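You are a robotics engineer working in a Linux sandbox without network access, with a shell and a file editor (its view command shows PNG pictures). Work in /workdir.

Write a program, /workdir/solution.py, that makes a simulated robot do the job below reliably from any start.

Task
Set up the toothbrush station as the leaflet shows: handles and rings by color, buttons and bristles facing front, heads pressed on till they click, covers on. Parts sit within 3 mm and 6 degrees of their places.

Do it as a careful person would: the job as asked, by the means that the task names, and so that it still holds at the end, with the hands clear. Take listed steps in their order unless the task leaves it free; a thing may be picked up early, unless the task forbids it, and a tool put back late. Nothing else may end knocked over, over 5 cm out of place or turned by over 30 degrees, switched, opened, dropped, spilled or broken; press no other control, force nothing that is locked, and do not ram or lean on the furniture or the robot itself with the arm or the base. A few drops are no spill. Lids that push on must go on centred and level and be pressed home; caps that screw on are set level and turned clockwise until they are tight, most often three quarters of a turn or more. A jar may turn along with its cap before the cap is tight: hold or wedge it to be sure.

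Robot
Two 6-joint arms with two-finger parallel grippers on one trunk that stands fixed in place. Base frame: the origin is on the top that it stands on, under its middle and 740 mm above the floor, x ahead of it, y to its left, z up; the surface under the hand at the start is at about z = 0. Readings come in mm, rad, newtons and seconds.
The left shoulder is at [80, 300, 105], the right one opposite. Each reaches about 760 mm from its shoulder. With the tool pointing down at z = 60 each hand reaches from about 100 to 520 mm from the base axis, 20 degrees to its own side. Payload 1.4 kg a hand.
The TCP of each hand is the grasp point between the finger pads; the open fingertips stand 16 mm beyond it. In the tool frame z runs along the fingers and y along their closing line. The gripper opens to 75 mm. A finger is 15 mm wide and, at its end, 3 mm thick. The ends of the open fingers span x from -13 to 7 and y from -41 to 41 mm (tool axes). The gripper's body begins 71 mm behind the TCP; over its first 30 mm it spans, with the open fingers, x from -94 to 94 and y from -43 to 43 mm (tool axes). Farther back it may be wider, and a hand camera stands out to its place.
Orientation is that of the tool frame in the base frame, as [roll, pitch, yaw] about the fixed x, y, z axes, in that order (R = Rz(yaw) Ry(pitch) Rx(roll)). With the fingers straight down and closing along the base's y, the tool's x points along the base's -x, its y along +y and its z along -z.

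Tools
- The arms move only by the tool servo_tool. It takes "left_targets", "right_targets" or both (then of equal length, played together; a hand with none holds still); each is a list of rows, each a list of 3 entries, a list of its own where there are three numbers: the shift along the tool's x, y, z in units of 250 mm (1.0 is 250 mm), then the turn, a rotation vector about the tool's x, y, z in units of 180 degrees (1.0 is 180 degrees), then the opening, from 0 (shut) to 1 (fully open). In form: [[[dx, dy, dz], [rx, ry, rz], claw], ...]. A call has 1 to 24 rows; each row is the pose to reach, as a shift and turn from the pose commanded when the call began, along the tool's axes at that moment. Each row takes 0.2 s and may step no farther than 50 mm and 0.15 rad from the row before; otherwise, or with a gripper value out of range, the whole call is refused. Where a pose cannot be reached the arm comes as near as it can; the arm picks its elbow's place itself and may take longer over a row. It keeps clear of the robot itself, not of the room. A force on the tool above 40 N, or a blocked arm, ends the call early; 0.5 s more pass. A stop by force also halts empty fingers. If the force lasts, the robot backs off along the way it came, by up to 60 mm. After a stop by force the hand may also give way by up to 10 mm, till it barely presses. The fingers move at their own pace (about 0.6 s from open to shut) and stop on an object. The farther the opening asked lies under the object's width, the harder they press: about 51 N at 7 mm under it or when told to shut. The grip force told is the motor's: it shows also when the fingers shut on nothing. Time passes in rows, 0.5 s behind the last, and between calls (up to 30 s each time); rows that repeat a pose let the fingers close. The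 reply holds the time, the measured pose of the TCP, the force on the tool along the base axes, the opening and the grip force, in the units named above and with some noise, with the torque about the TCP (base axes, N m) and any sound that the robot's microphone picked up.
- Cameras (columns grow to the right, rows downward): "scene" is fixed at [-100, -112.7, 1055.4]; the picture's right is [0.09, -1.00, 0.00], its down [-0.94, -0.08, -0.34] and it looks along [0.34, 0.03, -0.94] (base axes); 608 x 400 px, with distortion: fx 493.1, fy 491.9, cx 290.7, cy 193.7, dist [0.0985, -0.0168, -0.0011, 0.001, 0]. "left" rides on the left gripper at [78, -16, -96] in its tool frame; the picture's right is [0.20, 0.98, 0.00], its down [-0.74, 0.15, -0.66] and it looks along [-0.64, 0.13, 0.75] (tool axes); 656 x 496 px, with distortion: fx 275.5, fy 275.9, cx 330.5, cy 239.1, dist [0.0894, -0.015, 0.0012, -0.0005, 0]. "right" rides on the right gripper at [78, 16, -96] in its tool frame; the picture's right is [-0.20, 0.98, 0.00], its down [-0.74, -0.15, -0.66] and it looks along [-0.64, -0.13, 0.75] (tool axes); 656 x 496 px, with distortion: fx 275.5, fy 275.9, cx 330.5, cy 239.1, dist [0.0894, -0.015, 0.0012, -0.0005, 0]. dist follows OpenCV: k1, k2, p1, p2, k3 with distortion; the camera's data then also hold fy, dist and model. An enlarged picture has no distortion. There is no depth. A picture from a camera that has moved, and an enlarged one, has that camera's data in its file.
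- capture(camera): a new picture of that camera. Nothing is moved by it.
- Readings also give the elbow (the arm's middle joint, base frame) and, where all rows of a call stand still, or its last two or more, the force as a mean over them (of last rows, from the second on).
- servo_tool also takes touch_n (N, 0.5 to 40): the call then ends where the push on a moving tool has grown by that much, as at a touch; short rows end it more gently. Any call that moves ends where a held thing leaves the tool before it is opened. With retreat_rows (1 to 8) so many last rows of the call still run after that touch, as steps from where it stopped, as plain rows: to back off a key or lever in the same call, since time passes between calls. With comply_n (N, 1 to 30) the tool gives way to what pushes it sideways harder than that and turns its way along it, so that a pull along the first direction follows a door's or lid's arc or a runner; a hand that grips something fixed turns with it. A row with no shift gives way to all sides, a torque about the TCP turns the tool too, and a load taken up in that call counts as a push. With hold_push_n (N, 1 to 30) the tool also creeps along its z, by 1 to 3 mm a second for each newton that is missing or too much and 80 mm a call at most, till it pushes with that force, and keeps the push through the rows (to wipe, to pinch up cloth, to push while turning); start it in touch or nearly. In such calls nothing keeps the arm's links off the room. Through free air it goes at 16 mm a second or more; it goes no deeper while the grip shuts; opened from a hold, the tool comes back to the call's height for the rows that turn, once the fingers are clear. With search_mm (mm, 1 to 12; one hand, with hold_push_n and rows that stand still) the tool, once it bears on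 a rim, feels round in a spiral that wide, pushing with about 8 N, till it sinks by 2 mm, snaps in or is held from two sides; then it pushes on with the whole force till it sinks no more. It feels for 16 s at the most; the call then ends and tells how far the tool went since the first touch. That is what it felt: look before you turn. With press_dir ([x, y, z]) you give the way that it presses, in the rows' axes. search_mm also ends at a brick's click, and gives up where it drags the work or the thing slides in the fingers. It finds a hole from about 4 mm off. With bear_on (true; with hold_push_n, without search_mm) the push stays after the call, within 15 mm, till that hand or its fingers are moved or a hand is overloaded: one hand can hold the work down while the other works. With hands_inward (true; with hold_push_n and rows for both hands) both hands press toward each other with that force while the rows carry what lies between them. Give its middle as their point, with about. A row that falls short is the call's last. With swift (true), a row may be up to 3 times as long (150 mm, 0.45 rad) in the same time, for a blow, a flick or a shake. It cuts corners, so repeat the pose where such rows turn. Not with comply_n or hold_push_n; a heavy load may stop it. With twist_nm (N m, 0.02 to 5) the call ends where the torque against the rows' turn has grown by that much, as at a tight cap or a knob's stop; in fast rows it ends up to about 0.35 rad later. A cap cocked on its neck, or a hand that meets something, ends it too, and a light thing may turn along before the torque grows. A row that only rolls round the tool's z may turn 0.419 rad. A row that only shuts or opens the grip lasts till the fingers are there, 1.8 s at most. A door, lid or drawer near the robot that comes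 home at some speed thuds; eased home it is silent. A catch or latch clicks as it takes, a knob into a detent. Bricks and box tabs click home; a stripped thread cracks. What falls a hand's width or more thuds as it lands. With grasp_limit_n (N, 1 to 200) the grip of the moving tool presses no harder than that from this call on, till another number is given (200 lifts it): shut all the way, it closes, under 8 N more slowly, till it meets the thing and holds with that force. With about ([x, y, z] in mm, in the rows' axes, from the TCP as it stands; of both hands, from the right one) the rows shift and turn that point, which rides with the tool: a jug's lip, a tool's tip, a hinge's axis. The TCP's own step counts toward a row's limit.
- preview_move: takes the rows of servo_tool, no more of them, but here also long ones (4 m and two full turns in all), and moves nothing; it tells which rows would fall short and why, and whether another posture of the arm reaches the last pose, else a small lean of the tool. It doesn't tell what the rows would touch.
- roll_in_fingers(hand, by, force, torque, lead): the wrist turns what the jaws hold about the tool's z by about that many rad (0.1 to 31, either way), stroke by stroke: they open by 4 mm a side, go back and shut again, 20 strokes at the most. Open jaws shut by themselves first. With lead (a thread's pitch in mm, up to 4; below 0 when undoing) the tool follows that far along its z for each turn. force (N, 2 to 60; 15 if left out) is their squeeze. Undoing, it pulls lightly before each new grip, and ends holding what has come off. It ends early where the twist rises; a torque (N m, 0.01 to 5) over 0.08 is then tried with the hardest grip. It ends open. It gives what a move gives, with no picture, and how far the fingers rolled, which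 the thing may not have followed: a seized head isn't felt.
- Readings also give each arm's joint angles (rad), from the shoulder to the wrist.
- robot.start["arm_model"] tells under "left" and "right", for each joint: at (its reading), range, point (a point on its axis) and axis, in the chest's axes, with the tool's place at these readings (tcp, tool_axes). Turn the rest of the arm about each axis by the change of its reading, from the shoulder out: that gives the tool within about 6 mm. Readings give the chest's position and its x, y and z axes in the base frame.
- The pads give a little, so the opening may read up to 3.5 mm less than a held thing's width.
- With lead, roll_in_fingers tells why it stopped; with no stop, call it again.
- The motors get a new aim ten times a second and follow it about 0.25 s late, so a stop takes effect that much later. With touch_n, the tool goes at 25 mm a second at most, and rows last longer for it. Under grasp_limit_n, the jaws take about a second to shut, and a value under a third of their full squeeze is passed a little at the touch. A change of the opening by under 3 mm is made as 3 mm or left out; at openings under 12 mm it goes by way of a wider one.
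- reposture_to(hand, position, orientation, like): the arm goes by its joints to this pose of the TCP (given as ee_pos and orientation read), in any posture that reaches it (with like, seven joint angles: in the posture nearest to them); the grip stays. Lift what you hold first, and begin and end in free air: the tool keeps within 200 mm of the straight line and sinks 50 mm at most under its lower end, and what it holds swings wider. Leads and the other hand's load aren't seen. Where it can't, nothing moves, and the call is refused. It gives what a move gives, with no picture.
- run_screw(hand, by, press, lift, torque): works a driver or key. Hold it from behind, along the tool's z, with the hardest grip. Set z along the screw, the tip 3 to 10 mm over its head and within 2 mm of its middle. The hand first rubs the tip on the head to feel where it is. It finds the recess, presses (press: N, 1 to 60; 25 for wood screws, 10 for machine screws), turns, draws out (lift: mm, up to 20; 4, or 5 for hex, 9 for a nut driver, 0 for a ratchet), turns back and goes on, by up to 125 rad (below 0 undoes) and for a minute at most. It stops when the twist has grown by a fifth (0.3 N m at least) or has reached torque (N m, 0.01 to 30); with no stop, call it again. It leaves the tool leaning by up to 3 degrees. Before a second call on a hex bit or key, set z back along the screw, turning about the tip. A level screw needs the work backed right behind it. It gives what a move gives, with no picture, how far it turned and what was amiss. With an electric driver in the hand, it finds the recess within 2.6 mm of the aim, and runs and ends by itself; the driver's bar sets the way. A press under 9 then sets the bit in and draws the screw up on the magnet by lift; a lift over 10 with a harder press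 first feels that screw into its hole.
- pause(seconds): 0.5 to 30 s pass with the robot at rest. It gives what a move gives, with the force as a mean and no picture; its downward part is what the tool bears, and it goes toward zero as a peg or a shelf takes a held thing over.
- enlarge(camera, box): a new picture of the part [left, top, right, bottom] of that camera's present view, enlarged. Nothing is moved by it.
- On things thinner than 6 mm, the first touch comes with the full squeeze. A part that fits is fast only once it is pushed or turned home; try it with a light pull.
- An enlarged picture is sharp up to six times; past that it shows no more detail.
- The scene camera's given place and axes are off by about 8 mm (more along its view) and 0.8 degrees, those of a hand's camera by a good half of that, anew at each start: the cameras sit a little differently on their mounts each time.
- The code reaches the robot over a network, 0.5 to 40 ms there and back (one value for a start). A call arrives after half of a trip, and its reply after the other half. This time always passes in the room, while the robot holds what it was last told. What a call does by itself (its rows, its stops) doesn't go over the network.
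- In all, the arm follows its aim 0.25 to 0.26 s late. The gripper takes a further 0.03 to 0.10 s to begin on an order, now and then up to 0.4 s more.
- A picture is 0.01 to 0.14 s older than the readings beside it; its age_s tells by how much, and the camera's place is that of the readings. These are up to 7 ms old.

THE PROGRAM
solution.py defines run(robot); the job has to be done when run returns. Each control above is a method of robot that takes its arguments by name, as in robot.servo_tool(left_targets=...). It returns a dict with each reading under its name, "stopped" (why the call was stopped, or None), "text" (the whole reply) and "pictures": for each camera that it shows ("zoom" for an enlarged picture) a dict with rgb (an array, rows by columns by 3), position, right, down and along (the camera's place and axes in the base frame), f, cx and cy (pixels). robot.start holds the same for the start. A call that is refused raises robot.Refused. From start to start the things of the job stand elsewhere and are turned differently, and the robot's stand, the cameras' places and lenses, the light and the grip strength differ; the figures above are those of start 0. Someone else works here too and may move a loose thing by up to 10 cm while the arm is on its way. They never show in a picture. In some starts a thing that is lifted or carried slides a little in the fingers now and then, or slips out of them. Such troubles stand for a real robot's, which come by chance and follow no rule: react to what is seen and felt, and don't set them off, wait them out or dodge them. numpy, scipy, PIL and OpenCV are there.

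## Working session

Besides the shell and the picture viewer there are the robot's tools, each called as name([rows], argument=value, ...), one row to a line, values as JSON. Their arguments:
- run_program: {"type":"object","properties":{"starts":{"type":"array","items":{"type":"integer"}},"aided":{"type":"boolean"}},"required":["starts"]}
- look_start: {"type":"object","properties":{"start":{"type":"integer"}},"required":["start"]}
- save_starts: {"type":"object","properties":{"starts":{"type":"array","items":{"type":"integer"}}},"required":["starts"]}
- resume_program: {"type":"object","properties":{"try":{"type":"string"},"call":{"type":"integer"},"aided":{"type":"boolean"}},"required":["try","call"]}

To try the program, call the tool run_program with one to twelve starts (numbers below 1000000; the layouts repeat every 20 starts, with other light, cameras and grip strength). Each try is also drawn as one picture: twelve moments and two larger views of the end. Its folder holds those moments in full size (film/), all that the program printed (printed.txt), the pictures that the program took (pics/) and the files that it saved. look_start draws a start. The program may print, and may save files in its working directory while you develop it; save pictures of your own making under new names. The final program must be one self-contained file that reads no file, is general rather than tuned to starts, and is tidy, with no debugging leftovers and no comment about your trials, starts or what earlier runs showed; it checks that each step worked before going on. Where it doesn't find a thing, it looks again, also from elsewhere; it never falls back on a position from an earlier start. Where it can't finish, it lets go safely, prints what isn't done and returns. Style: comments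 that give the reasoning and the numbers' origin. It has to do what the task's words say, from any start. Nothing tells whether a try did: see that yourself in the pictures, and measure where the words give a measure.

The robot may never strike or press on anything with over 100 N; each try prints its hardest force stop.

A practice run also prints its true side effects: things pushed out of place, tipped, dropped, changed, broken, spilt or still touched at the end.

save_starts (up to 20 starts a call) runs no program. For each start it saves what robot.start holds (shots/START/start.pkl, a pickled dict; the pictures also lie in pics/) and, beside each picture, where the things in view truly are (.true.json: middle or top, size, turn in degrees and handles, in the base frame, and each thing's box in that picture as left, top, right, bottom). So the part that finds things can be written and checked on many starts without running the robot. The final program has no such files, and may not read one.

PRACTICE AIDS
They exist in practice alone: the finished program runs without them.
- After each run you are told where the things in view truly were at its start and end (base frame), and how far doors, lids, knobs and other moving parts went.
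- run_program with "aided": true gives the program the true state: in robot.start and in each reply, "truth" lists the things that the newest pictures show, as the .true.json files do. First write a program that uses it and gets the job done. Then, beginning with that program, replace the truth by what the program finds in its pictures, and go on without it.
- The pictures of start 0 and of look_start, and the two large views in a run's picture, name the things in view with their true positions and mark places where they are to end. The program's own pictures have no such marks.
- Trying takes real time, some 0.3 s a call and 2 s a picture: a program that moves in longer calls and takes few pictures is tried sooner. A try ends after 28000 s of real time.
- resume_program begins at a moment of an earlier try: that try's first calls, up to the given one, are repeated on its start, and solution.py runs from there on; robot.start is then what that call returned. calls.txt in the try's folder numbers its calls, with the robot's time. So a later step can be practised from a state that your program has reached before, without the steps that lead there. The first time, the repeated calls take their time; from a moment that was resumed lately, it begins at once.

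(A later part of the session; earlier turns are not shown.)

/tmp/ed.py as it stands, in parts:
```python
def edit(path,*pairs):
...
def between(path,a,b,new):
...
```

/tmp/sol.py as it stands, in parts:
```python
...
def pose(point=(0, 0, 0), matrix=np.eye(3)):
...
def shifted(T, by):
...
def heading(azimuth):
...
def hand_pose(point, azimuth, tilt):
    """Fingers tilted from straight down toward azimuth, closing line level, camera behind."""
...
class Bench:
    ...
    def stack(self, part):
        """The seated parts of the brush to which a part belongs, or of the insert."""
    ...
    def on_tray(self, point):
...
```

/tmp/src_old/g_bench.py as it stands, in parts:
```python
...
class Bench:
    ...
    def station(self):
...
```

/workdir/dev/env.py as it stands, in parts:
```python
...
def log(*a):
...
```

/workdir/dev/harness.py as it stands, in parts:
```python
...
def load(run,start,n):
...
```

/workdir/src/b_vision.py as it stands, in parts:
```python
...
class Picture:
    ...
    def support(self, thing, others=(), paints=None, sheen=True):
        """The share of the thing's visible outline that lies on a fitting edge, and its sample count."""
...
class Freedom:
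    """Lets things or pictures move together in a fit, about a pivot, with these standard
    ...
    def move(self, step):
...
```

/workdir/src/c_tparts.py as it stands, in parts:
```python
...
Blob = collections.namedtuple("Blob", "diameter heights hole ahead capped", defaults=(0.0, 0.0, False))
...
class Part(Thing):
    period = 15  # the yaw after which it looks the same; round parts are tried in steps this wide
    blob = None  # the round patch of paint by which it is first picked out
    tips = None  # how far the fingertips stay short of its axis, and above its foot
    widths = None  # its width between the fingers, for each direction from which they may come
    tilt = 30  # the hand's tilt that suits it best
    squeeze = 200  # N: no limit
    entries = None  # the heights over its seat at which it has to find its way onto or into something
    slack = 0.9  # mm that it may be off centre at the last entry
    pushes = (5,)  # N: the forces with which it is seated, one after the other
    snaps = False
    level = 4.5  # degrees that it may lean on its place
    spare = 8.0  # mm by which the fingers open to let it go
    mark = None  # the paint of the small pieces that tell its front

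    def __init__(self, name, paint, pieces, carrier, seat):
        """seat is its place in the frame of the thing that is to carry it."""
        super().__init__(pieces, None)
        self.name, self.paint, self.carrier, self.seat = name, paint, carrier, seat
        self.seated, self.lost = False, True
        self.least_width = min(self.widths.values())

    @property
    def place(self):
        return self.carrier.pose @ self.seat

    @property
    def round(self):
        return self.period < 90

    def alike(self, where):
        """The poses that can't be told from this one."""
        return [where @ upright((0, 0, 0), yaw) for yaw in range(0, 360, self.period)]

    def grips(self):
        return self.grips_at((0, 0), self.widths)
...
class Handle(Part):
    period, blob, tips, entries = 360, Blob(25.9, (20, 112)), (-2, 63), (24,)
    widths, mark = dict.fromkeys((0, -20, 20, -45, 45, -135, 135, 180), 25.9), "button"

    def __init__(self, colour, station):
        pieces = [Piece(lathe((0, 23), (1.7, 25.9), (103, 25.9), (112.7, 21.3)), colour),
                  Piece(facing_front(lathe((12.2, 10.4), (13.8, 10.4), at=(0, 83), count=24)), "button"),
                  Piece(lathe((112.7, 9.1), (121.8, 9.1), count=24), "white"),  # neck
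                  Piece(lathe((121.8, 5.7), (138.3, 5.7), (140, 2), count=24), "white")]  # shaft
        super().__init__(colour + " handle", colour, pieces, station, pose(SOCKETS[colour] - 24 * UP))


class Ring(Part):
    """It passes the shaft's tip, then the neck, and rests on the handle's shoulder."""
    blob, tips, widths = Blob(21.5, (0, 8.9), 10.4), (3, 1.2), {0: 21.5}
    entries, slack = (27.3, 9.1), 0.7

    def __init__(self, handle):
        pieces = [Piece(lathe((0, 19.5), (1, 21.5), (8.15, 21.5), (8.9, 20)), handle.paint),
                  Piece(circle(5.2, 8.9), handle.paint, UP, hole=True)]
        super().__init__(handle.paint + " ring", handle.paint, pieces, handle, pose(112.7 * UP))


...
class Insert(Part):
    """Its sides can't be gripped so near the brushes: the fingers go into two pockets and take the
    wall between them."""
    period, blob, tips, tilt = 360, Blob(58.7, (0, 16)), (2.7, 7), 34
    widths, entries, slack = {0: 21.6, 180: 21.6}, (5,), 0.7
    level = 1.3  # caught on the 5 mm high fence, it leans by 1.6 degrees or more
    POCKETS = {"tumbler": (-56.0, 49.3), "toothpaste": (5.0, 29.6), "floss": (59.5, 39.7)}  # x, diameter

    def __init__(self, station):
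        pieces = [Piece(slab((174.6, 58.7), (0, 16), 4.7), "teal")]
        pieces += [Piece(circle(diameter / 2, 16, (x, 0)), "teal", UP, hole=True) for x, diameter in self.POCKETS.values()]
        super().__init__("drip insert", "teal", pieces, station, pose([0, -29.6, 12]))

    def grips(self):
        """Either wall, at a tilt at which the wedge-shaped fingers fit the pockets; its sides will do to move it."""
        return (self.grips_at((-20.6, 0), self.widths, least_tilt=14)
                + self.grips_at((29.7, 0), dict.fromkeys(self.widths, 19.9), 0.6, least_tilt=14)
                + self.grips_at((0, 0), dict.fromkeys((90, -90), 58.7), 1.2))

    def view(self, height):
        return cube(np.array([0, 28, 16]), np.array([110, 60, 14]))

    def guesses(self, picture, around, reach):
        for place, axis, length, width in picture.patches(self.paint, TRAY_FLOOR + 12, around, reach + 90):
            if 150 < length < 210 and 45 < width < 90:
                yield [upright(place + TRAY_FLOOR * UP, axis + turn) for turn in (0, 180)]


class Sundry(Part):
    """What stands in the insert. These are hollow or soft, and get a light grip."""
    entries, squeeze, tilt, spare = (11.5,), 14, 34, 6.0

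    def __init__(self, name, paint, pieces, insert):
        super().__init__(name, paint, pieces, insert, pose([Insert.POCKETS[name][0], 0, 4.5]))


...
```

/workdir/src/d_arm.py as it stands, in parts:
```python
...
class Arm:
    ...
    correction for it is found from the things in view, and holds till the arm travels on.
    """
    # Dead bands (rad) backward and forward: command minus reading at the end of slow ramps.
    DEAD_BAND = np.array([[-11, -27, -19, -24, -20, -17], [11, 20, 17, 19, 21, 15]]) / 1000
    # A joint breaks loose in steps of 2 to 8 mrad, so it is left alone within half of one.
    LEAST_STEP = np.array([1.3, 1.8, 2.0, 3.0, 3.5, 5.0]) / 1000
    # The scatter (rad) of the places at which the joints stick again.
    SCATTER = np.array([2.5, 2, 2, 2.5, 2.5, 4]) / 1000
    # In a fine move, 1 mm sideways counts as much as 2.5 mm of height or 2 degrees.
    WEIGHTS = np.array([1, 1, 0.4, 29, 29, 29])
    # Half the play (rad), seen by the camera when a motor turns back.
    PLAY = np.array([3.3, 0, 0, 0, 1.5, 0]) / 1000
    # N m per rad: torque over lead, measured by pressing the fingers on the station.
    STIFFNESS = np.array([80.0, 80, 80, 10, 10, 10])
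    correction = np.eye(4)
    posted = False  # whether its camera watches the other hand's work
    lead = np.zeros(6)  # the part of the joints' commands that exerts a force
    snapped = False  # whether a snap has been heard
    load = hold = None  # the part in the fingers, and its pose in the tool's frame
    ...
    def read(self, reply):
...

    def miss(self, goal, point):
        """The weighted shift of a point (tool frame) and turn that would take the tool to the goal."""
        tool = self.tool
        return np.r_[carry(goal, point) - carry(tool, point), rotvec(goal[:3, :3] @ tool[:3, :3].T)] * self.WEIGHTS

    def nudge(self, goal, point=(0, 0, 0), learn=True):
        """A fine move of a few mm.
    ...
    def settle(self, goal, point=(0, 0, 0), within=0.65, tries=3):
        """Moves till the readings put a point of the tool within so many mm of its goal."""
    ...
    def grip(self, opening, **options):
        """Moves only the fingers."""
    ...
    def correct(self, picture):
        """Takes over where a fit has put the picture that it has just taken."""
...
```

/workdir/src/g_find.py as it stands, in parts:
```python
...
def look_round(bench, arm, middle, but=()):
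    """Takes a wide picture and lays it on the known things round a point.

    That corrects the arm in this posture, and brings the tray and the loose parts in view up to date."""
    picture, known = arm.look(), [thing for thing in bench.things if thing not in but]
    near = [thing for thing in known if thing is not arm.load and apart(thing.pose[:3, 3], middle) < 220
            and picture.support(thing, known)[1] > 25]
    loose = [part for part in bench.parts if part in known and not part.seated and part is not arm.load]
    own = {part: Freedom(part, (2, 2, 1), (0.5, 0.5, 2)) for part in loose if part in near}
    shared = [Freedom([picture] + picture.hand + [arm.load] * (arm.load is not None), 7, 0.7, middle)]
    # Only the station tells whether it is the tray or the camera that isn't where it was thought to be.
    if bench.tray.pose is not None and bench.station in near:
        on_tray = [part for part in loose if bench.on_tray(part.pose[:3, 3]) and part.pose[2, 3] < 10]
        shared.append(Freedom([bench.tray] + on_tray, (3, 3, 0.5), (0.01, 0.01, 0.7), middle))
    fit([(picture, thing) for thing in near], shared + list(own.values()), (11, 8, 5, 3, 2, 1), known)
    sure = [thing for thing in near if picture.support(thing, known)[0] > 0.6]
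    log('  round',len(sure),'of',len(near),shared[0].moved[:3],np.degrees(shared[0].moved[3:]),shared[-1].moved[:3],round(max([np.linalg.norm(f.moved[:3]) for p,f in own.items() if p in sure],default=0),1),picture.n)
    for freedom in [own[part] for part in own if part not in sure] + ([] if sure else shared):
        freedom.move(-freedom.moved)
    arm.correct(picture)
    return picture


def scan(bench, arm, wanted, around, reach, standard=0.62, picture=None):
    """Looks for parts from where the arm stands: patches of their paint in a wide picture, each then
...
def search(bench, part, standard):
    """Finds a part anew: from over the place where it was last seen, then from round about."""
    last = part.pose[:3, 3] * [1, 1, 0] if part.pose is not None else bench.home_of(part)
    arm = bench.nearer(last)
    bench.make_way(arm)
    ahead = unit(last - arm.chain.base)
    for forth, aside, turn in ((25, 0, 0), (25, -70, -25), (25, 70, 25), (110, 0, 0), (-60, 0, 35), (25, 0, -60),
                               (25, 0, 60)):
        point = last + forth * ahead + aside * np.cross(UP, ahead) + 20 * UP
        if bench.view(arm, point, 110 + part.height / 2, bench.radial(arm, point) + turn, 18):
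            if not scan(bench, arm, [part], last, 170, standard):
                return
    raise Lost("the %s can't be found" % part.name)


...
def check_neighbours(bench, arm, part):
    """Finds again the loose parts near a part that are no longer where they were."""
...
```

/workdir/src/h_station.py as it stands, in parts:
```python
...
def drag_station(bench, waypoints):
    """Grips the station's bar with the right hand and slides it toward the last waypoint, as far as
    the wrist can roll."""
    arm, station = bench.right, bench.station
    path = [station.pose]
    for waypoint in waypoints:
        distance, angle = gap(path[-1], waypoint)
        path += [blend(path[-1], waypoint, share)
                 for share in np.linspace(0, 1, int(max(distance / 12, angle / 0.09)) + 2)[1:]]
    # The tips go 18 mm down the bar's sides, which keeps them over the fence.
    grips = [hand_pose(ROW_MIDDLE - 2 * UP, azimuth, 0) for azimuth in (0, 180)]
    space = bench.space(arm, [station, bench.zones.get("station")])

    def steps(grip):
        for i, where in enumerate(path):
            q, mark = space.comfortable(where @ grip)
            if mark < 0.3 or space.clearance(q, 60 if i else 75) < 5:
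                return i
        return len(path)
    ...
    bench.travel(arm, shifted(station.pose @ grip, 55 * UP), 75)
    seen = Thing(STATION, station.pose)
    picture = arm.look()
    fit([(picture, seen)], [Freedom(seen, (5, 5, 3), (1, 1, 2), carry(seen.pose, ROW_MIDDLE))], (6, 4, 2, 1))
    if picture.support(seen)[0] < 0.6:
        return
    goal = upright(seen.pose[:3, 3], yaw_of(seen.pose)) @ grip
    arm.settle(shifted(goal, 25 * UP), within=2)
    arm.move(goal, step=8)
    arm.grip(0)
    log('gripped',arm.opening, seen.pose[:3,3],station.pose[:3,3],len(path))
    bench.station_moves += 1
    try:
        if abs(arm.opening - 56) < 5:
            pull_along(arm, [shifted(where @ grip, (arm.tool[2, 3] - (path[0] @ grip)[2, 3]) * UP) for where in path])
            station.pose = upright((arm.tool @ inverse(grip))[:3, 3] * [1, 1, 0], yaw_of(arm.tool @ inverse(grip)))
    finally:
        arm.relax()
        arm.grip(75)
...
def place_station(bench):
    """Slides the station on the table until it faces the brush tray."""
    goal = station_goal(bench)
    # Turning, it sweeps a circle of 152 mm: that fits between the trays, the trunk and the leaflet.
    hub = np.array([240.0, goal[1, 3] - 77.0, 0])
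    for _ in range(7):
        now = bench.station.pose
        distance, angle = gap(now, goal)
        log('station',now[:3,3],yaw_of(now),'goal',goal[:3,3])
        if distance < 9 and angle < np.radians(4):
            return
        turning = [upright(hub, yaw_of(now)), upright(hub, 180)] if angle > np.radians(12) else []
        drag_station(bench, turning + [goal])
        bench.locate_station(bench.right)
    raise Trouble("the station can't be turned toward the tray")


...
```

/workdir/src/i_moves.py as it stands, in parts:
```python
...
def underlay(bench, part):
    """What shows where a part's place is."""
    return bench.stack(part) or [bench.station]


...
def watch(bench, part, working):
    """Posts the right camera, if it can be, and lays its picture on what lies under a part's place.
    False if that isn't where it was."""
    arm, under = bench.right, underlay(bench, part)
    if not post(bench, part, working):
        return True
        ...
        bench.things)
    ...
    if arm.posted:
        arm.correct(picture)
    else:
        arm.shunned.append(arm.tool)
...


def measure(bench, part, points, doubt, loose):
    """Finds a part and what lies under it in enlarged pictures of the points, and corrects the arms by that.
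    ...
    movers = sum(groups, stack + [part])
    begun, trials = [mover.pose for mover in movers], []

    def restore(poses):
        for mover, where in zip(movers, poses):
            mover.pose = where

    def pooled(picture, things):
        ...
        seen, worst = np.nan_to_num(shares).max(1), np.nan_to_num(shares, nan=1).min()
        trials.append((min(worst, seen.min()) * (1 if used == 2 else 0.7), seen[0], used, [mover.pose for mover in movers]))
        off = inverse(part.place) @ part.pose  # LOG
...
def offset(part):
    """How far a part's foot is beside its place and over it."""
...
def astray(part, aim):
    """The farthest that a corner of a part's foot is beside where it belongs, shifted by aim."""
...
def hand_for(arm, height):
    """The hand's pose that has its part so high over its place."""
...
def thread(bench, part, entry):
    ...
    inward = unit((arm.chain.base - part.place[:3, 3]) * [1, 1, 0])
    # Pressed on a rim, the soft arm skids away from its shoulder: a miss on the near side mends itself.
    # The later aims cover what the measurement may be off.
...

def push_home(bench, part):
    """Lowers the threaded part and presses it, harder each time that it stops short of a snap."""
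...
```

```bash
cd /workdir; for p in floss tumbler toothpaste; do python3 dev/thr2.py 28,30,32 $p | grep -A3 "'$p"|cut -c1-600; done; python3 dev/ins.py 28,30,32 "floss" -3 3.3 | head -30
```

```text
('floss', 11.5) 40 ok 18 second 0 / 13 | by dist [(0, '2/2'), (0.35, '6/6'), (0.65, '6/12'), (1, '1/10'), (1.5, '3/10')]
    drift mean [-0.1  2.3] sd [0.9 2.6]  ok mean [ 0.  -0.7] caught at 12.255
  OK   -0.2,-0.4 0.7,-0.0 0.3,0.6 -0.1,-0.0 -0.5,-0.6 -0.1,-0.4 0.0,-0.9 -0.4,-1.1 -0.4,-0.6 0.3,-0.2 1.4,-3.9 -1.1,-1.8 0.2,-0.2 -0.3,-0.8 0.4,0.1 0.5,-2.0 0.3,-0.2 -0.3,-0.6
  MISS 0.6,-0.3>-0.2,3.1 0.1,-0.8>-0.3,-1.1 0.0,-0.8>-0.3,3.7 1.1,0.2>-0.1,3.7 1.0,-0.3>0.2,-1.2 0.8,0.1>1.0,-0.1 -0.8,0.0>1.2,6.7 -0.1,-0.9>-1.2,2.6
('tumbler', 11.5) 131 ok 26 second 0 / 77 | by dist [(0, '7/13'), (0.35, '2/25'), (0.65, '9/70'), (1, '5/18'), (1.5, '3/5')]
    drift mean [-0.9  2.4] sd [0.8 1. ]  ok mean [ 0.3 -0.6] caught at 11.57
  OK   0.3,-0.6 -0.7,0.6 -0.3,-0.0 -0.1,-0.9 0.8,-0.2 -0.1,0.3 0.7,-1.2 0.7,-0.8 0.5,-0.7 0.1,-0.1 0.5,-0.5 0.1,0.3 0.3,-1.0 0.3,0.1 -0.5,-0.8 0.2,0.1 0.4,-1.0 -0.2,-0.2 0.6,-0.7 1.1,-0.3 0.5,-0.2 0.1,-0.8 -0.1,-0.4 1.1,-2.0 0.7,-1.6 0.6,-1.5
  MISS -0.7,0.5>-1.1,3.6 -0.7,0.2>-0.3,1.6 -0.4,0.5>-1.1,2.8 -0.8,0.6>-1.1,2.9 -0.7,-0.2>-0.1,2.8 -0.5,0.4>-1.1,2.2 -0.7,0.4>-1.1,1.4 -0.6,0.9>-0.7,1.1 -0.4,0.8>-0.8,0.9 -0.1,0.1>-1.3,2.6 -0.9,0.4>-0.4,1.6 -0.8,-0.1>-1.1,2.9 -0.8,0.3>-1.1,2.6 -0.5,0.0>-1.0,2.5 -0.7,0.4>-1.3,3.2 -1.0,0.4>-1.3,3.2 -0.0,0.8>-1.3,2.1 -0.7,0.3>-3.4,3.9 -0.6,0.4>-3.0,3.3 -0.5,0.2>-1.4,3.7 -0.8,0.1>-1.3,4.1 -0.6,0.3>-0.2,3.4 -0.0,0.6>-1.1,4.5 -0.0,0.8>-0.4,1.4 -0.8,0.3>-0.7,1.9 -0.6,0.1>-1.0,2.8 -0.8,0.1>-1.0,2.1 -0.8,0.1>-1.1,2.4 -0.2,0.6>-1.1,3.5 -0.9,0.1>-1.0,2.5 -0.6,0.2>-1.1,1.9 -0.1,0.8>-1.1,2.0 -0.8,0.4>-1.1,3
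('toothpaste', 11.5) 100 ok 27 second 0 / 9 | by dist [(0, '3/11'), (0.35, '12/33'), (0.65, '7/39'), (1, '3/12'), (1.5, '2/5')]
    drift mean [-2.4  4.8] sd [1.1 1.5]  ok mean [ 0.2 -0.4] caught at 12.52
  OK   0.2,0.5 -0.4,0.2 -0.5,0.0 0.0,0.3 0.1,-0.8 0.6,-0.5 0.0,-0.0 -0.2,-0.4 0.5,0.1 0.4,-0.9 0.9,-0.2 0.2,-0.3 0.6,-0.1 -0.1,-0.4 -0.3,-0.5 0.4,-0.1 0.7,-1.0 0.2,0.1 -0.5,-1.0 0.5,-1.1 -0.0,-0.7 -1.2,-1.4 0.5,-0.0 0.4,-0.7 0.5,-0.4 -0.2,-0.8 0.9,-1.2
  MISS -0.1,0.6>-1.7,2.8 0.3,0.4>-1.4,2.4 -0.5,-0.2>-2.7,3.7 -0.5,0.5>-2.9,4.6 -0.2,-0.6>-3.1,5.3 -0.8,0.3>-3.7,5.5 -0.7,-0.0>-3.8,6.1 0.2,0.2>-4.2,7.7 -0.8,-0.2>-4.2,5.8 -0.3,-0.1>-4.1,5.8 -0.6,0.2>-4.1,6.3 0.1,0.2>-2.5,4.8 0.0,-0.5>-1.9,4.8 0.1,0.5>-1.9,4.9 -0.8,0.0>-3.0,5.3 -0.5,0.5>-3.0,5.4 -0.8,0.1>-3.8,6.2 -0.1,0.6>-2.5,5.3 -0.5,0.4>-3.5,6.2 -0.7,0.3>-3.1,5.8 -0.5,0.4>-2.2,3.6 -0.1,-0.3>-3.7,5.7 -0.1,0.6>-2.7,5.1 -0.6,-0.3>-2.9,4.5 -0.2,0.1>-3.8,6.1 -0.6,-0.4>-4.1,5.2 -0.0,0.3>-2.0,5.6 -0.4,0.5>-2.7,5.7 -0.5,0.4>-3.9,6.8 -0.7,0.1>-3.9,5.7 -0.6,0.3>-3.4,4.7 -0.5,-0.1>-5.1,6.6 0.1,0.7>-1.0
37
[[ 0.2 -2.1  0.3 -1.1 -0.  -0.3]
 [-1.2 -2.   1.7 -0.8 -0.5 -0.5]
 [-0.4 -1.9  0.6 -0.3  0.1 -0.5]
 [-0.1 -1.8  0.2 -1.1  0.  -0.3]
 [-0.  -1.7  0.4 -0.6  0.  -0.6]
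 [ 0.3 -1.6  0.8 -1.2 -0.8 -0.8]
 [ 0.2 -1.5  0.6 -1.1 -0.2 -0.1]
 [ 0.4 -1.5  0.9  0.1 -1.  -1.5]
 [-0.3 -1.4  0.6 -0.8  0.1  0.2]
 [-0.  -1.3  0.3 -0.5 -0.3 -0.4]
 [ 0.1 -1.3 -0.3 -0.5 -0.7 -0.7]
 [ 0.4 -1.2  0.1 -0.7 -0.3 -0.5]
 [ 0.2 -1.2  0.4 -1.  -0.5 -0.5]
 [-0.  -1.2  0.4 -0.1  0.5 -0.9]
 [ 0.4 -1.1  0.3 -0.4 -0.1 -0.1]
 [ 0.3 -0.9  1.  -0.1 -0.6 -0.4]
 [ 1.  -0.8  0.6  0.4 -0.8 -0.7]
 [ 0.  -0.7  0.6 -0.8  0.5 -0.8]
 [ 0.7 -0.7  0.7 -0.1 -0.2  0.6]
 [ 0.2 -0.4  0.5  0.4 -0.6 -2. ]
 [ 0.8 -0.4  0.7 -0.3 -0.1  0. ]
 [ 0.8 -0.3  0.4  0.3  0.7 -0.3]
 [ 1.1 -0.2  0.4 -0.3 -0.5 -0.9]
 [ 0.9 -0.1  0.2  0.3 -0.6 -0.9]
 [-0.6 -0.1  0.2  0.3 -0.8 -0.2]
 [ 0.8  0.2  0.5  0.6 -0.4 -0.4]
 [ 0.7  0.4  0.4 -0.1 -0.7  0.5]
 [ 0.5  0.5  0.5 -0.2 -0.6 -1.1]
 [ 0.7  0.6  0.2  0.7 -0.5 -0.5]
```

```bash
cd /workdir; for s in 16 5; do echo == $s; python3 dev/part.py 32 $s "floss" 0 200 'measure|thread|press|TRUTH|TROUBLE|askew|plan' | cut -c1-170 | tail -32; done
```

```text
== 16
 plan 3.19 ((90.0),(34.0)) ((-91.1),(35.2))
 measure [-0.1 -2.8 26.5] [0.9 0.7 0.2] moved [0.1 0.2 0.1] [0.3 -1 -0.2] [-1.8 -1.6 1.1] [0 0 0] [[0.98,0.51],[0.67,0.98]] 1116
 measure [-0.5 -2 26.4] [1.7 0.7 0.1] moved [-0.1 0.3 0.5] [0.5 -1.6 -0.2] [-2.2 -1.1 1] [0 0 0] [[0.98,0.64],[0.69,0.91]] 1116
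 measure [-0.7 -0.9 13.7] [-0.5 0.4 0] moved [0.1 -0.1 -0.5] [1.3 -0.6 -0.3] [0.7 -0.4 0.1] [-0.1 0 0] [[0.96,0.75],[0.72,0.86]] 1120
 measure [0.1 -0.8 14.4] [-0.5 -0.1 0.5] moved [0.1 -0.1 -0.2] [0.4 -0.3 0.1] [0.1 0 -0.1] [0 0 0] [[0.92,0.77],[0.72,0.91]] 1123
 thread 11.5 0.5 0 [0.7 11.2] [-0.2 0.7 4.3]
 measure [-0.3 -1.1 11.4] [0.1 0.2 0.3] moved [0 -0.1 -0.2] [0.4 -0.1 0] [0 -0.2 -0.2] [0 0 0] [[0.92,0.92],[0.73,0.91]] 1126
 thread 11.5 0.5 0 [1.1 11.3] [-1.7 4.8 2.8]
 measure [-0.5 -1.5 11.2] [-0.2 0 -0.2] moved [0 0 0] [0.2 -0.1 -0.2] [0.3 -0.3 -0.4] [0 0 0] [[0.93,0.99],[0.79,0.93]] 1129
 measure [0 -0.8 13.7] [0.3 -0.5 0.9] moved [0.1 0 -0.1] [0 -0.1 -0.5] [0.1 0.2 -0.3] [0 0 0] [[0.92,0.79],[0.77,0.95]] 1132
 thread 11.5 1.3 0 [3.4 11.2] [0.4 0.8 -0.6]
 measure [-0.3 3.7 11.9] [1.2 -0.2 -0.2] moved [0.1 0 0.1] [-0.8 -0.2 0.6] [0.1 0.2 -0.2] [0 0 0] [[0.96,0.91],[0.75,0.92]] 1135
 measure [1.1 0.2 14.2] [1 -0.2 -0.3] moved [0.1 0 -0.2] [0.3 0.1 -0.3] [0.2 -0.1 -0.2] [0 0 0] [[0.96,0.77],[0.76,0.94]] 1140
 thread 11.5 0.5 1.2 [3.6 11.5] [0.4 0.2 1.2]
 measure [-0.1 3.7 11.9] [1.7 -0.1 -0.4] moved [0 0 -0.1] [-0.1 0 0.3] [-0.1 0.1 0] [0 0 0] [[0.94,0.86],[0.76,0.88]] 1143
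 measure [-1.2 -0.5 13.2] [1.1 0.4 -0.1] moved [0 0 0.1] [0.2 0.1 -0.3] [0.2 -0.2 -0.3] [0 0 0] [[0.93,0.83],[0.74,0.95]] 1148
 thread 11.5 0.5 -1.2 [1.3 10.4] [-0.2 0.9 1.4]
 measure [-1.1 -2 10.6] [0.8 0.5 -0.9] moved [-0.1 0 0] [-0.1 0.7 0.3] [-0.2 0 0] [0 0 0] [[0.9,1],[0.79,0.92]] 1151
 thread 11.5 0.5 -1.2 [1.9 5.6] [-0.8 0 -0.5]
 press 5 [-0.4 -2.3 0.2] [1.5 -1.4 4.3] 36.9 False
 measure [-0.3 -1.4 0.6] [-0.8 0.1 0.2] moved [-0.3 0 0.4] [-0.1 0 -0.2] [-0.1 -0.2 -0.2] [0 0 0] [[0.92,0.74],[0.82,0.9]] 1157
 askew 0.0
 measure [0.7 0.4 0.4] [-0.1 -0.7 0.5] moved [-1 -1.5 -0.3] [-1.8 1.7 0.8] [-0.5 -0.6 -0.1] [0.1 0 0] [[0.88,1],[0.77,0.97]] 1162
 TRUTH [('station',217,-18,18,180,0),('pot',155,9,33,-67,0)]
== 5
 plan 3.28 ((90.0),(42.0)) ((-59.4),(42.6))
 measure [0.6 -0.1 25.3] [1 -0.5 0.6] moved [0 0.3 0.2] [2.6 -2.4 -1.6] [0 0.3 -0.7] [0 0 0] [[0.92,0.59],[0.8,0.73]] 1242
 measure [-3.3 1.6 15] [0.9 0 0.3] moved [-0.1 -0.1 -0.2] [3 0.1 -0.4] [-0.1 0.4 -0.8] [-0.1 0 0] [[0.93,0.68],[0.79,0.55]] 1248
 measure [0.3 -0.2 14] [0.7 -0.5 -0.2] moved [0.2 -0.1 -0.4] [-0.3 -0.3 -0.2] [0 0.6 -0.5] [0 0 0] [[0.94,0.68],[0.78,0.58]] 1252
 thread 11.5 0.5 0 [1.4 4.7] [0.5 -0.7 0.3]
 press 5 [1.8 -2.9 -1.3] [0.2 0.6 4.2] 36.8 False
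 measure [-0.1 -1.8 0.2] [-1.1 0 -0.3] moved [-0.4 0.1 0.8] [0.3 1.4 0.7] [-0.2 -0.4 -0.3] [0 0 0] [[0.89,0.9],[0.84,0.77]] 1258
 askew 0.0
 measure [0.4 -1.2 0.1] [-0.7 -0.3 -0.5] moved [-0.1 -0.9 0] [-2.5 0 -0.2] [0.1 0.1 -0.1] [0.1 0 0] [[0.9,0.95],[0.83,0.75]] 1263
 TRUTH [('station',215,29,18,178,0),('pot',156,60,33,-81,0)]
```

```bash
cd /workdir; grep -n "class Freedom" -A75 src/b_vision.py; cat dev/ed.py; python3 dev/part.py 32 11 setup 0 300 'round' | head -20;  grep -h "  round" runs/032_start*/log.txt | awk '{print $2, $4}' | sort | uniq -c | sort -k3n,3 -k2n,2 | awk '$2<$3/2 {printf "%s/%s:%s ", $2,$3,$1} {t+=$1} END {print "total",t}'
```

```text
262:class Freedom:
263-    """Lets things or pictures move together in a fit, about a pivot, with these standard
264-    deviations along (mm) and round (degrees) the axes."""
265-
266-    def __init__(self, members, shift, turn, pivot=None, axes=np.eye(3)):
267-        self.members, self.axes = members if isinstance(members, list) else [members], axes
268-        self.spread = np.r_[np.ones(3) * shift, np.ones(3) * np.radians(turn)]
269-        self.pivot = np.array(self.members[0].pose[:3, 3] if pivot is None else pivot)
270-        self.moved = np.zeros(6)
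271-
272-    def move(self, step):
273-        pivot = self.pivot + self.axes @ step[:3]
274-        motion = pose(pivot, rot(self.axes @ step[3:])) @ pose(-self.pivot)
275-        for member in self.members:
276-            member.pose = motion @ member.pose
277-        self.pivot = pivot
278-        self.moved += step
279-
280-
281-def fit(sights, freedoms, reaches=(5, 3, 1.5, 0.8), others=()):
282-    """Moves the freedoms till the things of the (picture, thing) pairs lie on their edges.
283-
284-    Each round searches a shorter reach (mm). Returns each freedom's remaining standard deviations."""
285-    things = list({id(t): t for t in [thing for _, thing in sights] + list(others)}.values())
286-    spread = np.concatenate([freedom.spread for freedom in freedoms])
287-    size = len(spread)
288-    information = np.diag(spread ** -2)
289-    for reach in reaches:
290-        rows, misses, weights, swells = [], [], [], []
291-        for picture, thing in sights:
292-            for piece in thing.pieces:
293-                # A search that is wider than a piece would mistake it for its neighbours.
294-                usable = piece.paint and piece.width > 1.5 * reach
295-                points, normals = picture.outline(thing, piece, things) if usable else ((), ())
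296-                if not len(points):
297-                    continue
298-                found, weight = picture.edges(points, normals, piece.paint, reach, thing.on_top(points))
299-                pixels = picture.project(points)
300-                slope = np.stack([((picture.project(points + 0.01 * axis) - pixels) * normals).sum(1) / 0.01
301-                                  for axis in np.eye(3)], 1)
302-                scale = np.linalg.norm(slope, axis=1)
303-                slope /= scale[:, None]
304-                row = np.zeros((len(points), size))
305-                for i, freedom in enumerate(freedoms):
306-                    sign = sum((m is thing) - (m is picture) for m in freedom.members)
307-                    row[:, 6 * i:6 * i + 6] = sign * np.c_[slope @ freedom.axes,
308-                                                           np.cross(points - freedom.pivot, slope) @ freedom.axes]
309-                rows.append(row)
310-                misses.append(((found - pixels) * normals).sum(1) / scale)
311-                # Neighbouring samples err alike, so each counts as if it were a pixel and 0.25 mm off.
312-                weights.append(weight / (0.25 + 1.0 / scale) ** 2)
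313-                swells.append(np.full(len(points), len(swells)))
314-        if not rows:
315-            continue
316-        # Blur and facets make each outline a little fatter or thinner: one more unknown per piece.
317-        A = np.hstack([np.vstack(rows), np.eye(len(swells))[np.concatenate(swells)]])
318-        miss, weight = np.concatenate(misses), np.concatenate(weights)
319-        prior = np.r_[spread, np.full(len(swells), 0.06)] ** -2
320-        moved = np.r_[np.concatenate([freedom.moved for freedom in freedoms]), np.zeros(len(swells))]
321-        step = np.zeros(len(prior))
322-        for tolerance in reach * np.array([0.8, 0.5, 0.3, 0.2, 0.2]):
323-            trust = weight / (1 + ((miss - A @ step) / tolerance) ** 2) ** 2
324-            information = A.T @ (A * trust[:, None]) + np.diag(prior)
325-            step = np.linalg.solve(information, A.T @ (trust * miss) - prior * moved)
326-        for i, freedom in enumerate(freedoms):
327-            freedom.move(step[6 * i:6 * i + 6])
328-    return np.sqrt(np.diag(np.linalg.inv(information))[:size]).reshape(-1, 6) * np.repeat([1, 180 / np.pi], 3)
def edit(path,*pairs):
    s=open('/workdir/'+path).read()
    for a,b in zip(pairs[::2],pairs[1::2]):
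        assert s.count(a)==1,(path,s.count(a),a[:70])
        s=s.replace(a,b)
    open('/workdir/'+path,'w').write(s)
def between(path,a,b,new):
    s=open('/workdir/'+path).read(); i=s.index(a); j=s.index(b,i) if b else len(s)
    open('/workdir/'+path,'w').write(s[:i]+new+s[j:])
 round 0 of 0 [0 0 0] [0 0 0] [0 0 0] 0 21
 round 0 of 0 [0 0 0] [0 0 0] [0 0 0] 0 63
 round 1 of 1 [-1.3 1.1 1.9] [0.1 -0.2 0] [-1.3 1.1 1.9] 0.1 68
 round 3 of 3 [0.9 0.2 -1.6] [0.3 0 0] [0.9 0.2 -1.6] 0.6 70
 round 0 of 0 [0 0 0] [0 0 0] [0 0 0] 0 81
 round 2 of 3 [2.1 8.2 0.8] [0.1 0 0.2] [2.1 8.2 0.8] 0.3 87
0/1:1 0/3:1 1/3:1 0/4:1 1/4:1 0/5:2 0/6:8 1/6:1 2/6:1 0/7:2 0/8:1 5/11:1 total 868
```

```bash
cd /workdir; cat > /tmp/e.py <<'E'
exec(open('/workdir/dev/ed.py').read())
edit('src/b_vision.py','''def fit(sights, freedoms''','''def poses_of(movers):
    return [(mover, mover.pose) for mover in movers]


def restore(poses):
    for mover, where in poses:
        mover.pose = where


def fit(sights, freedoms''')
between('src/g_find.py','''    own = {part: Freedom(part, (2, 2, 1)''','''    arm.correct(picture)
    return picture''','''    on_tray = [part for part in loose if part.pose[2, 3] < 10 and bench.on_tray(part.pose[:3, 3])]
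    rigid = [picture] + picture.hand + [arm.load] * (arm.load is not None)
    begun, trials = poses_of(rigid + known), []
    # An arm can be farther off than the first reach: if most things are missed, the fit is begun from round about.
    for shift in [np.zeros(3)] + [13 * heading(azimuth) for azimuth in range(0, 360, 60) if len(near) > 2]:
        restore(begun)
        camera = Freedom(rigid, 7, 0.7, middle)
        camera.move(np.r_[shift, 0, 0, 0])
        own = {part: Freedom(part, (2, 2, 1), (0.5, 0.5, 2)) for part in loose if part in near}
        # Only the station tells whether it is the tray or the camera that isn't where it was thought to be.
        tray = [Freedom([bench.tray] + on_tray, (3, 3, 0.5), (0.01, 0.01, 0.7), middle)] if (
            arm is bench.left and on_tray and bench.station in near) else []
        fit([(picture, thing) for thing in near], [camera, *tray, *own.values()], (11, 8, 5, 3, 2, 1), known)
        sure = [thing for thing in near if picture.support(thing, known)[0] > 0.6]
        log('  round',len(sure),'of',len(near),camera.moved[:3],np.degrees(camera.moved[3:]),[f.moved[:3] for f in tray],round(max([np.linalg.norm(f.moved[:3]) for p,f in own.items() if p in sure],default=0),1),picture.n)
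        unfounded = [own[part] for part in own if part not in sure]
        unfounded += tray * (bench.station not in sure or len(set(sure) & set(on_tray)) < 2) + [camera] * (not sure)
        for freedom in unfounded:
            freedom.move(-freedom.moved)
        trials.append((2 * len(sure) >= len(near), poses_of(rigid + known)))
        if trials[-1][0]:
            break
    restore(max(trials, key=first)[1])
''')
edit('src/g_find.py','''            if not scan(bench, arm, [part], last, 170, standard):
                return
''','''            if not scan(bench, arm, [part], last, 170, standard):
                return check_neighbours(bench, arm, part)
''')
edit('src/i_moves.py','''    begun, trials = [mover.pose for mover in movers], []

    def restore(poses):
        for mover, where in zip(movers, poses):
            mover.pose = where
''','''    begun, trials = poses_of(movers), []
''','''(1 if used == 2 else 0.7), seen[0], used, [mover.pose for mover in movers]))''','''(1 if used == 2 else 0.7), seen[0], used, poses_of(movers)))''',
'''    return bench.stack(part) or [bench.station]
''','''    return [part.carrier] if part in bench.sundries else bench.stack(part) or [bench.station]
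''')
between('src/i_moves.py','''    # Pressed on a rim, the soft arm skids''','''def push_home''','''    slack = part.slack if entry == part.entries[-1] else 1.5
    # Friction holds a part that has caught on a rim, so it is lifted and aimed anew. The later aims cover
    # what the measurement may be off.
    for near, aside in ((0, 0), (0, 0), (0.6, 0), (-0.6, 0), (0, 0.7), (0, -0.7), (1.5, 0), (-1.3, 0)):
        aim = (part.near + near) * inward + aside * np.cross(UP, inward)
        for _ in range(5):
            arm.settle(shifted(hand_for(arm, entry + 3), aim), arm.hold[:3, 3], 0.8 * slack)
            if measure(bench, part, points, 1.5, 0.7)[1] < 0.4:
                return False
            if astray(part, aim) < slack and offset(part)[1] < entry + 6:
                break
        # 6 mm of lead press with 3 N.
        arm.nudge(shifted(hand_for(arm, entry - 6), aim), arm.hold[:3, 3], learn=False)
        log('  thread',entry,near,aside,np.round(offset(part),1),arm.force)
        if offset(part)[1] < entry - 3:
            return True
        measure(bench, part, points, 1.5, 1)
    return False


''')
edit('src/c_tparts.py','''    slack = 0.9  # mm that it may be off centre at the last entry
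''','''    slack = 0.5  # mm that it may be off centre at the last entry: half of its play there
    near = 0.0  # mm by which it is aimed toward the arm's shoulder
    lever = 29.0  # mm that a turn of 1 rad about its axis counts for in a fine move
''','''    period, blob, tips, entries = 360, Blob(25.9, (20, 112)), (-2, 63), (24,)
''','''    period, blob, tips, entries, slack = 360, Blob(25.9, (20, 112)), (-2, 63), (24,), 0.9
''','''(27.3, 9.1), 0.7''','''(27.3, 9.1), 0.4''',
'''    widths, entries, slack = {0: 21.6, 180: 21.6}, (5,), 0.7
''','''    widths, entries, slack, lever = {0: 21.6, 180: 21.6}, (5,), 0.6, 100.0
''','''    entries, squeeze, tilt, spare = (11.5,), 14, 34, 6.0
''','''    entries, slack, squeeze, tilt, spare = (11.5,), 0.6, 14, 34, 6.0
    near = 0.5  # on a pocket's rim the soft arm skids away from its shoulder, so a near miss mends itself
''')
edit('src/d_arm.py','''    # In a fine move, 1 mm sideways counts as much as 2.5 mm of height or 2 degrees.
    WEIGHTS = np.array([1, 1, 0.4, 29, 29, 29])
''','','''    def miss(self, goal, point):''','''    @property
    def weights(self):
        """In a fine move, 1 mm sideways counts as much as 2.5 mm of height or 2 degrees; a long load's turn, more."""
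        return np.array([1, 1, 0.4, 29, 29, 29 if self.load is None else self.load.lever])

    def miss(self, goal, point):''')
s=open('/workdir/src/d_arm.py').read().replace('self.WEIGHTS','self.weights'); open('/workdir/src/d_arm.py','w').write(s)
edit('src/h_station.py','''    # The tips go 18 mm down the bar's sides, which keeps them over the fence.
    grips = [hand_pose(ROW_MIDDLE - 2 * UP, azimuth, 0)''','''    # The tips go 15 mm down the bar's sides, which keeps them 4 mm over the fence.
    grips = [hand_pose(ROW_MIDDLE + UP, azimuth, 0)''','''    arm.move(goal, step=8)
    arm.grip(0)
''','''    # A grip that is wider than the bar has caught the fence after all.
    for rise in (0, 4):
        arm.grip(75)
        arm.move(shifted(goal, rise * UP), step=8)
        arm.grip(0)
        if arm.opening < 60:
            break
''','''    for _ in range(7):
        now = bench.station.pose''','''    for attempt in range(8):
        now = bench.station.pose''','''        if distance < 9 and angle < np.radians(4):
''','''        # The soft arm can't make the last small corrections, and the work doesn't depend on them.
        if distance < 6 + 2 * attempt and angle < np.radians(3 + attempt / 2):
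''')
E
python3 /tmp/e.py; grep -n "restore\|WEIGHTS" dev/*.py src/*.py | cut -c1-140; python3 dev/moved.py 32 | cut -c1-200 | tail -40; grep -h "^station" runs/032_start*/log.txt | cut -c1-120 | head -50
```

```text
dev/exp_parts.py:4:    bench=restore(robot,'/workdir/runs/013_start0/two.ckpt')
dev/harness.py:25:def restore(robot,path):
dev/job.py:21:        bench=restore(robot,path); refresh(bench); spy=bench.left.robot; cls=Bench
dev/ow.py:3:exec(open('/workdir/dev/shape.py').read().split('def ckpt')[0] if 0 else 'def ckpt(path): return restore(type("R",(),dict(start=
dev/shape.py:46:def ckpt(path): return restore(type('R',(),dict(start={},Refused=None))(),'/workdir/runs/'+path+'.ckpt')
src/b_vision.py:285:def restore(poses):
src/g_find.py:82:        restore(begun)
src/g_find.py:99:    restore(max(trials, key=first)[1])
src/i_moves.py:302:        restore(begun)
src/i_moves.py:318:    restore(poses if seen > 0.4 else begun)
808 cover new [321 227 19] t0
909-911 drip insert [216 10 29]->[215 10 24] y180->180 t1
915-918 drip insert [215 10 24]->[216 12 29] y180->180 t1
1084-1087 floss pot [ 335 -425  62]->[281 164 65] y-90->-11 t2
1133-1135 floss pot [154 10 46]->[155  5 44] y-68->-69 t3
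1136-1140 floss pot [155  5 44]->[153  9 47] y-69->-69 t3
1141-1143 floss pot [153  9 47]->[155  5 44] y-69->-69 t3
1144-1148 floss pot [155  5 44]->[155 10 46] y-69->-69 t3
== 17
38-56 toothbrush station [ 247 -115  18]->[222 -17 18] y-83->-180 t0
767 cover new [311 185 19] t0
845-847 drip insert [443 17 46]->[222 16 41] y-89->180 t1
855-859 drip insert [217  8 31]->[221 11 28] y-180->-180 t1
1049-1051 travel toothpaste [214 14 74]->[216 10 71] y180->180 t1
1172-1175 floss pot [ 285 -425  62]->[223 144 63] y-90->-4 t1
1199-1201 floss pot [225 145 65]->[164 11 62] y-4->12 t2
1214-1216 floss pot [163 11 47]->[165  4 45] y13->13 t3
1216-1219 floss pot [165  4 45]->[163 11 45] y13->13 t2
1219-1221 floss pot [163 11 45]->[165  5 45] y13->13 t3
1221-1223 floss pot [165  5 45]->[162  9 46] y13->12 t2
1227-1229 floss pot [162  9 46]->[165  3 45] y12->13 t3
1229-1233 floss pot [165  3 45]->[164 10 45] y13->13 t2
1233-1235 floss pot [164 10 45]->[166  3 45] y13->13 t3
== 18
38-57 toothbrush station [ 308 -129  18]->[220 -8 18] y-107->178 t0
796 cover new [305 147 19] t0
895-898 drip insert [433 -25 45]->[223 25 41] y-121->178 t1
1064-1067 floss pot [ 331 -436  63]->[304 148 59] y-93->-41 t2
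== 19
28-47 toothbrush station [ 276 -127  18]->[223 -25 18] y-69->-179 t0
776 cover new [298 159 19] t0
768-784 bristle cover8 [299 158 66]->[298 158 61] y62->62 t0
787-823 bristle cover8 [298 158 61]->[301 159 66] y62->-118 t1
824-844 bristle cover8 [301 159 66]->[296 161 63] y-118->-117 t0
890-893 drip insert [ 232 -432  51]->[500 53 50] y-83->-88 t1
918-920 drip insert [495 59 45]->[223  7 40] y-88->-178 t1
935-940 drip insert [221  5 28]->[222  5 23] y-179->-179 t0
951-955 drip insert [223  5 23]->[222  5 28] y-179->-179 t1
1139-1142 floss pot [ 328 -415  61]->[305 158 63] y-82->-7 t1
1169-1171 floss pot [306 159 64]->[162  1 62] y-8->-66 t2
station [319.36 -95.83   0.  ] -83.38989876208412 goal [215.   -16.46   0.  ]
station [217.21 -14.3    0.  ] -179.1322674576177 goal [215.   -16.46   0.  ]
station [ 220.17 -164.83    0.  ] -92.57142691685893 goal [215.   -24.26   0.  ]
station [ 203.66 -154.89    0.  ] -91.2053675311318 goal [215.   -24.26   0.  ]
station [ 203.93 -154.67    0.  ] -90.90453262177444 goal [215.   -24.26   0.  ]
station [218.43 -18.99   0.  ] 179.02902811064445 goal [215.   -24.26   0.  ]
station [302.   -77.19   0.  ] 7.632074229447747 goal [215.   -30.17   0.  ]
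station [ 237.59 -103.36    0.  ] 165.45655740240304 goal [215.   -30.17   0.  ]
station [218.06 -28.39   0.  ] -179.47576895890407 goal [215.   -30.17   0.  ]
station [ 266.47 -125.33    0.  ] -71.93568969325113 goal [215.   -19.15   0.  ]
station [220.46 -18.35   0.  ] 179.4720113740067 goal [215.   -19.15   0.  ]
station [ 285.57 -135.02    0.  ] -105.05539386382074 goal [215.   -19.81   0.  ]
station [ 286.45 -135.85    0.  ] -105.12027696705655 goal [215.   -19.81   0.  ]
station [ 286.55 -135.98    0.  ] -104.96014377197916 goal [215.   -19.81   0.  ]
station [227.29 -19.54   0.  ] 176.97054957351935 goal [215.   -19.81   0.  ]
station [220.79 -21.49   0.  ] 178.6103359734105 goal [215.   -19.81   0.  ]
station [ 239.48 -118.21    0.  ] -84.00908030376004 goal [215.   -20.15   0.  ]
station [ 239.82 -118.77    0.  ] -83.97220758066419 goal [215.   -20.15   0.  ]
station [215.61 -18.77   0.  ] 179.29656009948405 goal [215.   -20.15   0.  ]
station [ 311.24 -124.07    0.  ] -105.7026512595172 goal [215.    -2.21   0.  ]
station [ 311.25 -124.83    0.  ] -105.78724733508965 goal [215.    -2.21   0.  ]
station [221.58  -3.54   0.  ] 178.71250658154636 goal [215.    -2.21   0.  ]
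station [ 272.84 -132.92    0.  ] -71.74316914754253 goal [215.   -31.16   0.  ]
station [222.5  -28.33   0.  ] 179.04221216517104 goal [215.   -31.16   0.  ]
station [ 299.4  -215.93    0.  ] -91.57127446284849 goal [ 203.34 -111.59    0.  ]
station [ 300.78 -217.45    0.  ] -91.62417126598157 goal [ 203.34 -111.59    0.  ]
station [ 301.06 -216.31    0.  ] -91.51213728275887 goal [ 203.34 -111.59    0.  ]
station [ 301.91 -217.07    0.  ] -91.61284060553919 goal [ 203.34 -111.59    0.  ]
station [ 214.18 -110.48    0.  ] 178.18345374277607 goal [ 203.34 -111.59    0.  ]
station [ 214.72 -110.92    0.  ] 177.8459381336301 goal [ 203.34 -111.59    0.  ]
station [ 212.42 -110.37    0.  ] 178.72590724444612 goal [ 203.34 -111.59    0.  ]
station [290.94 -87.5    0.  ] 103.34221633180202 goal [215.    32.65   0.  ]
station [309.08 -83.92   0.  ] 103.77149414361502 goal [215.    32.65   0.  ]
station [234.91 -44.19   0.  ] 175.58177356128644 goal [215.    32.65   0.  ]
station [216.08  31.02   0.  ] 179.28476316985964 goal [215.    32.65   0.  ]
station [280.33 -84.46   0.  ] -77.35972022221922 goal [215.    32.69   0.  ]
station [223.51  33.12   0.  ] 178.14140318915793 goal [215.    32.69   0.  ]
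station [ 249.79 -140.74    0.  ] -83.9773137820979 goal [215.  -25.6   0. ]
station [219.42 -23.1    0.  ] -179.36335626045005 goal [215.  -25.6   0. ]
```

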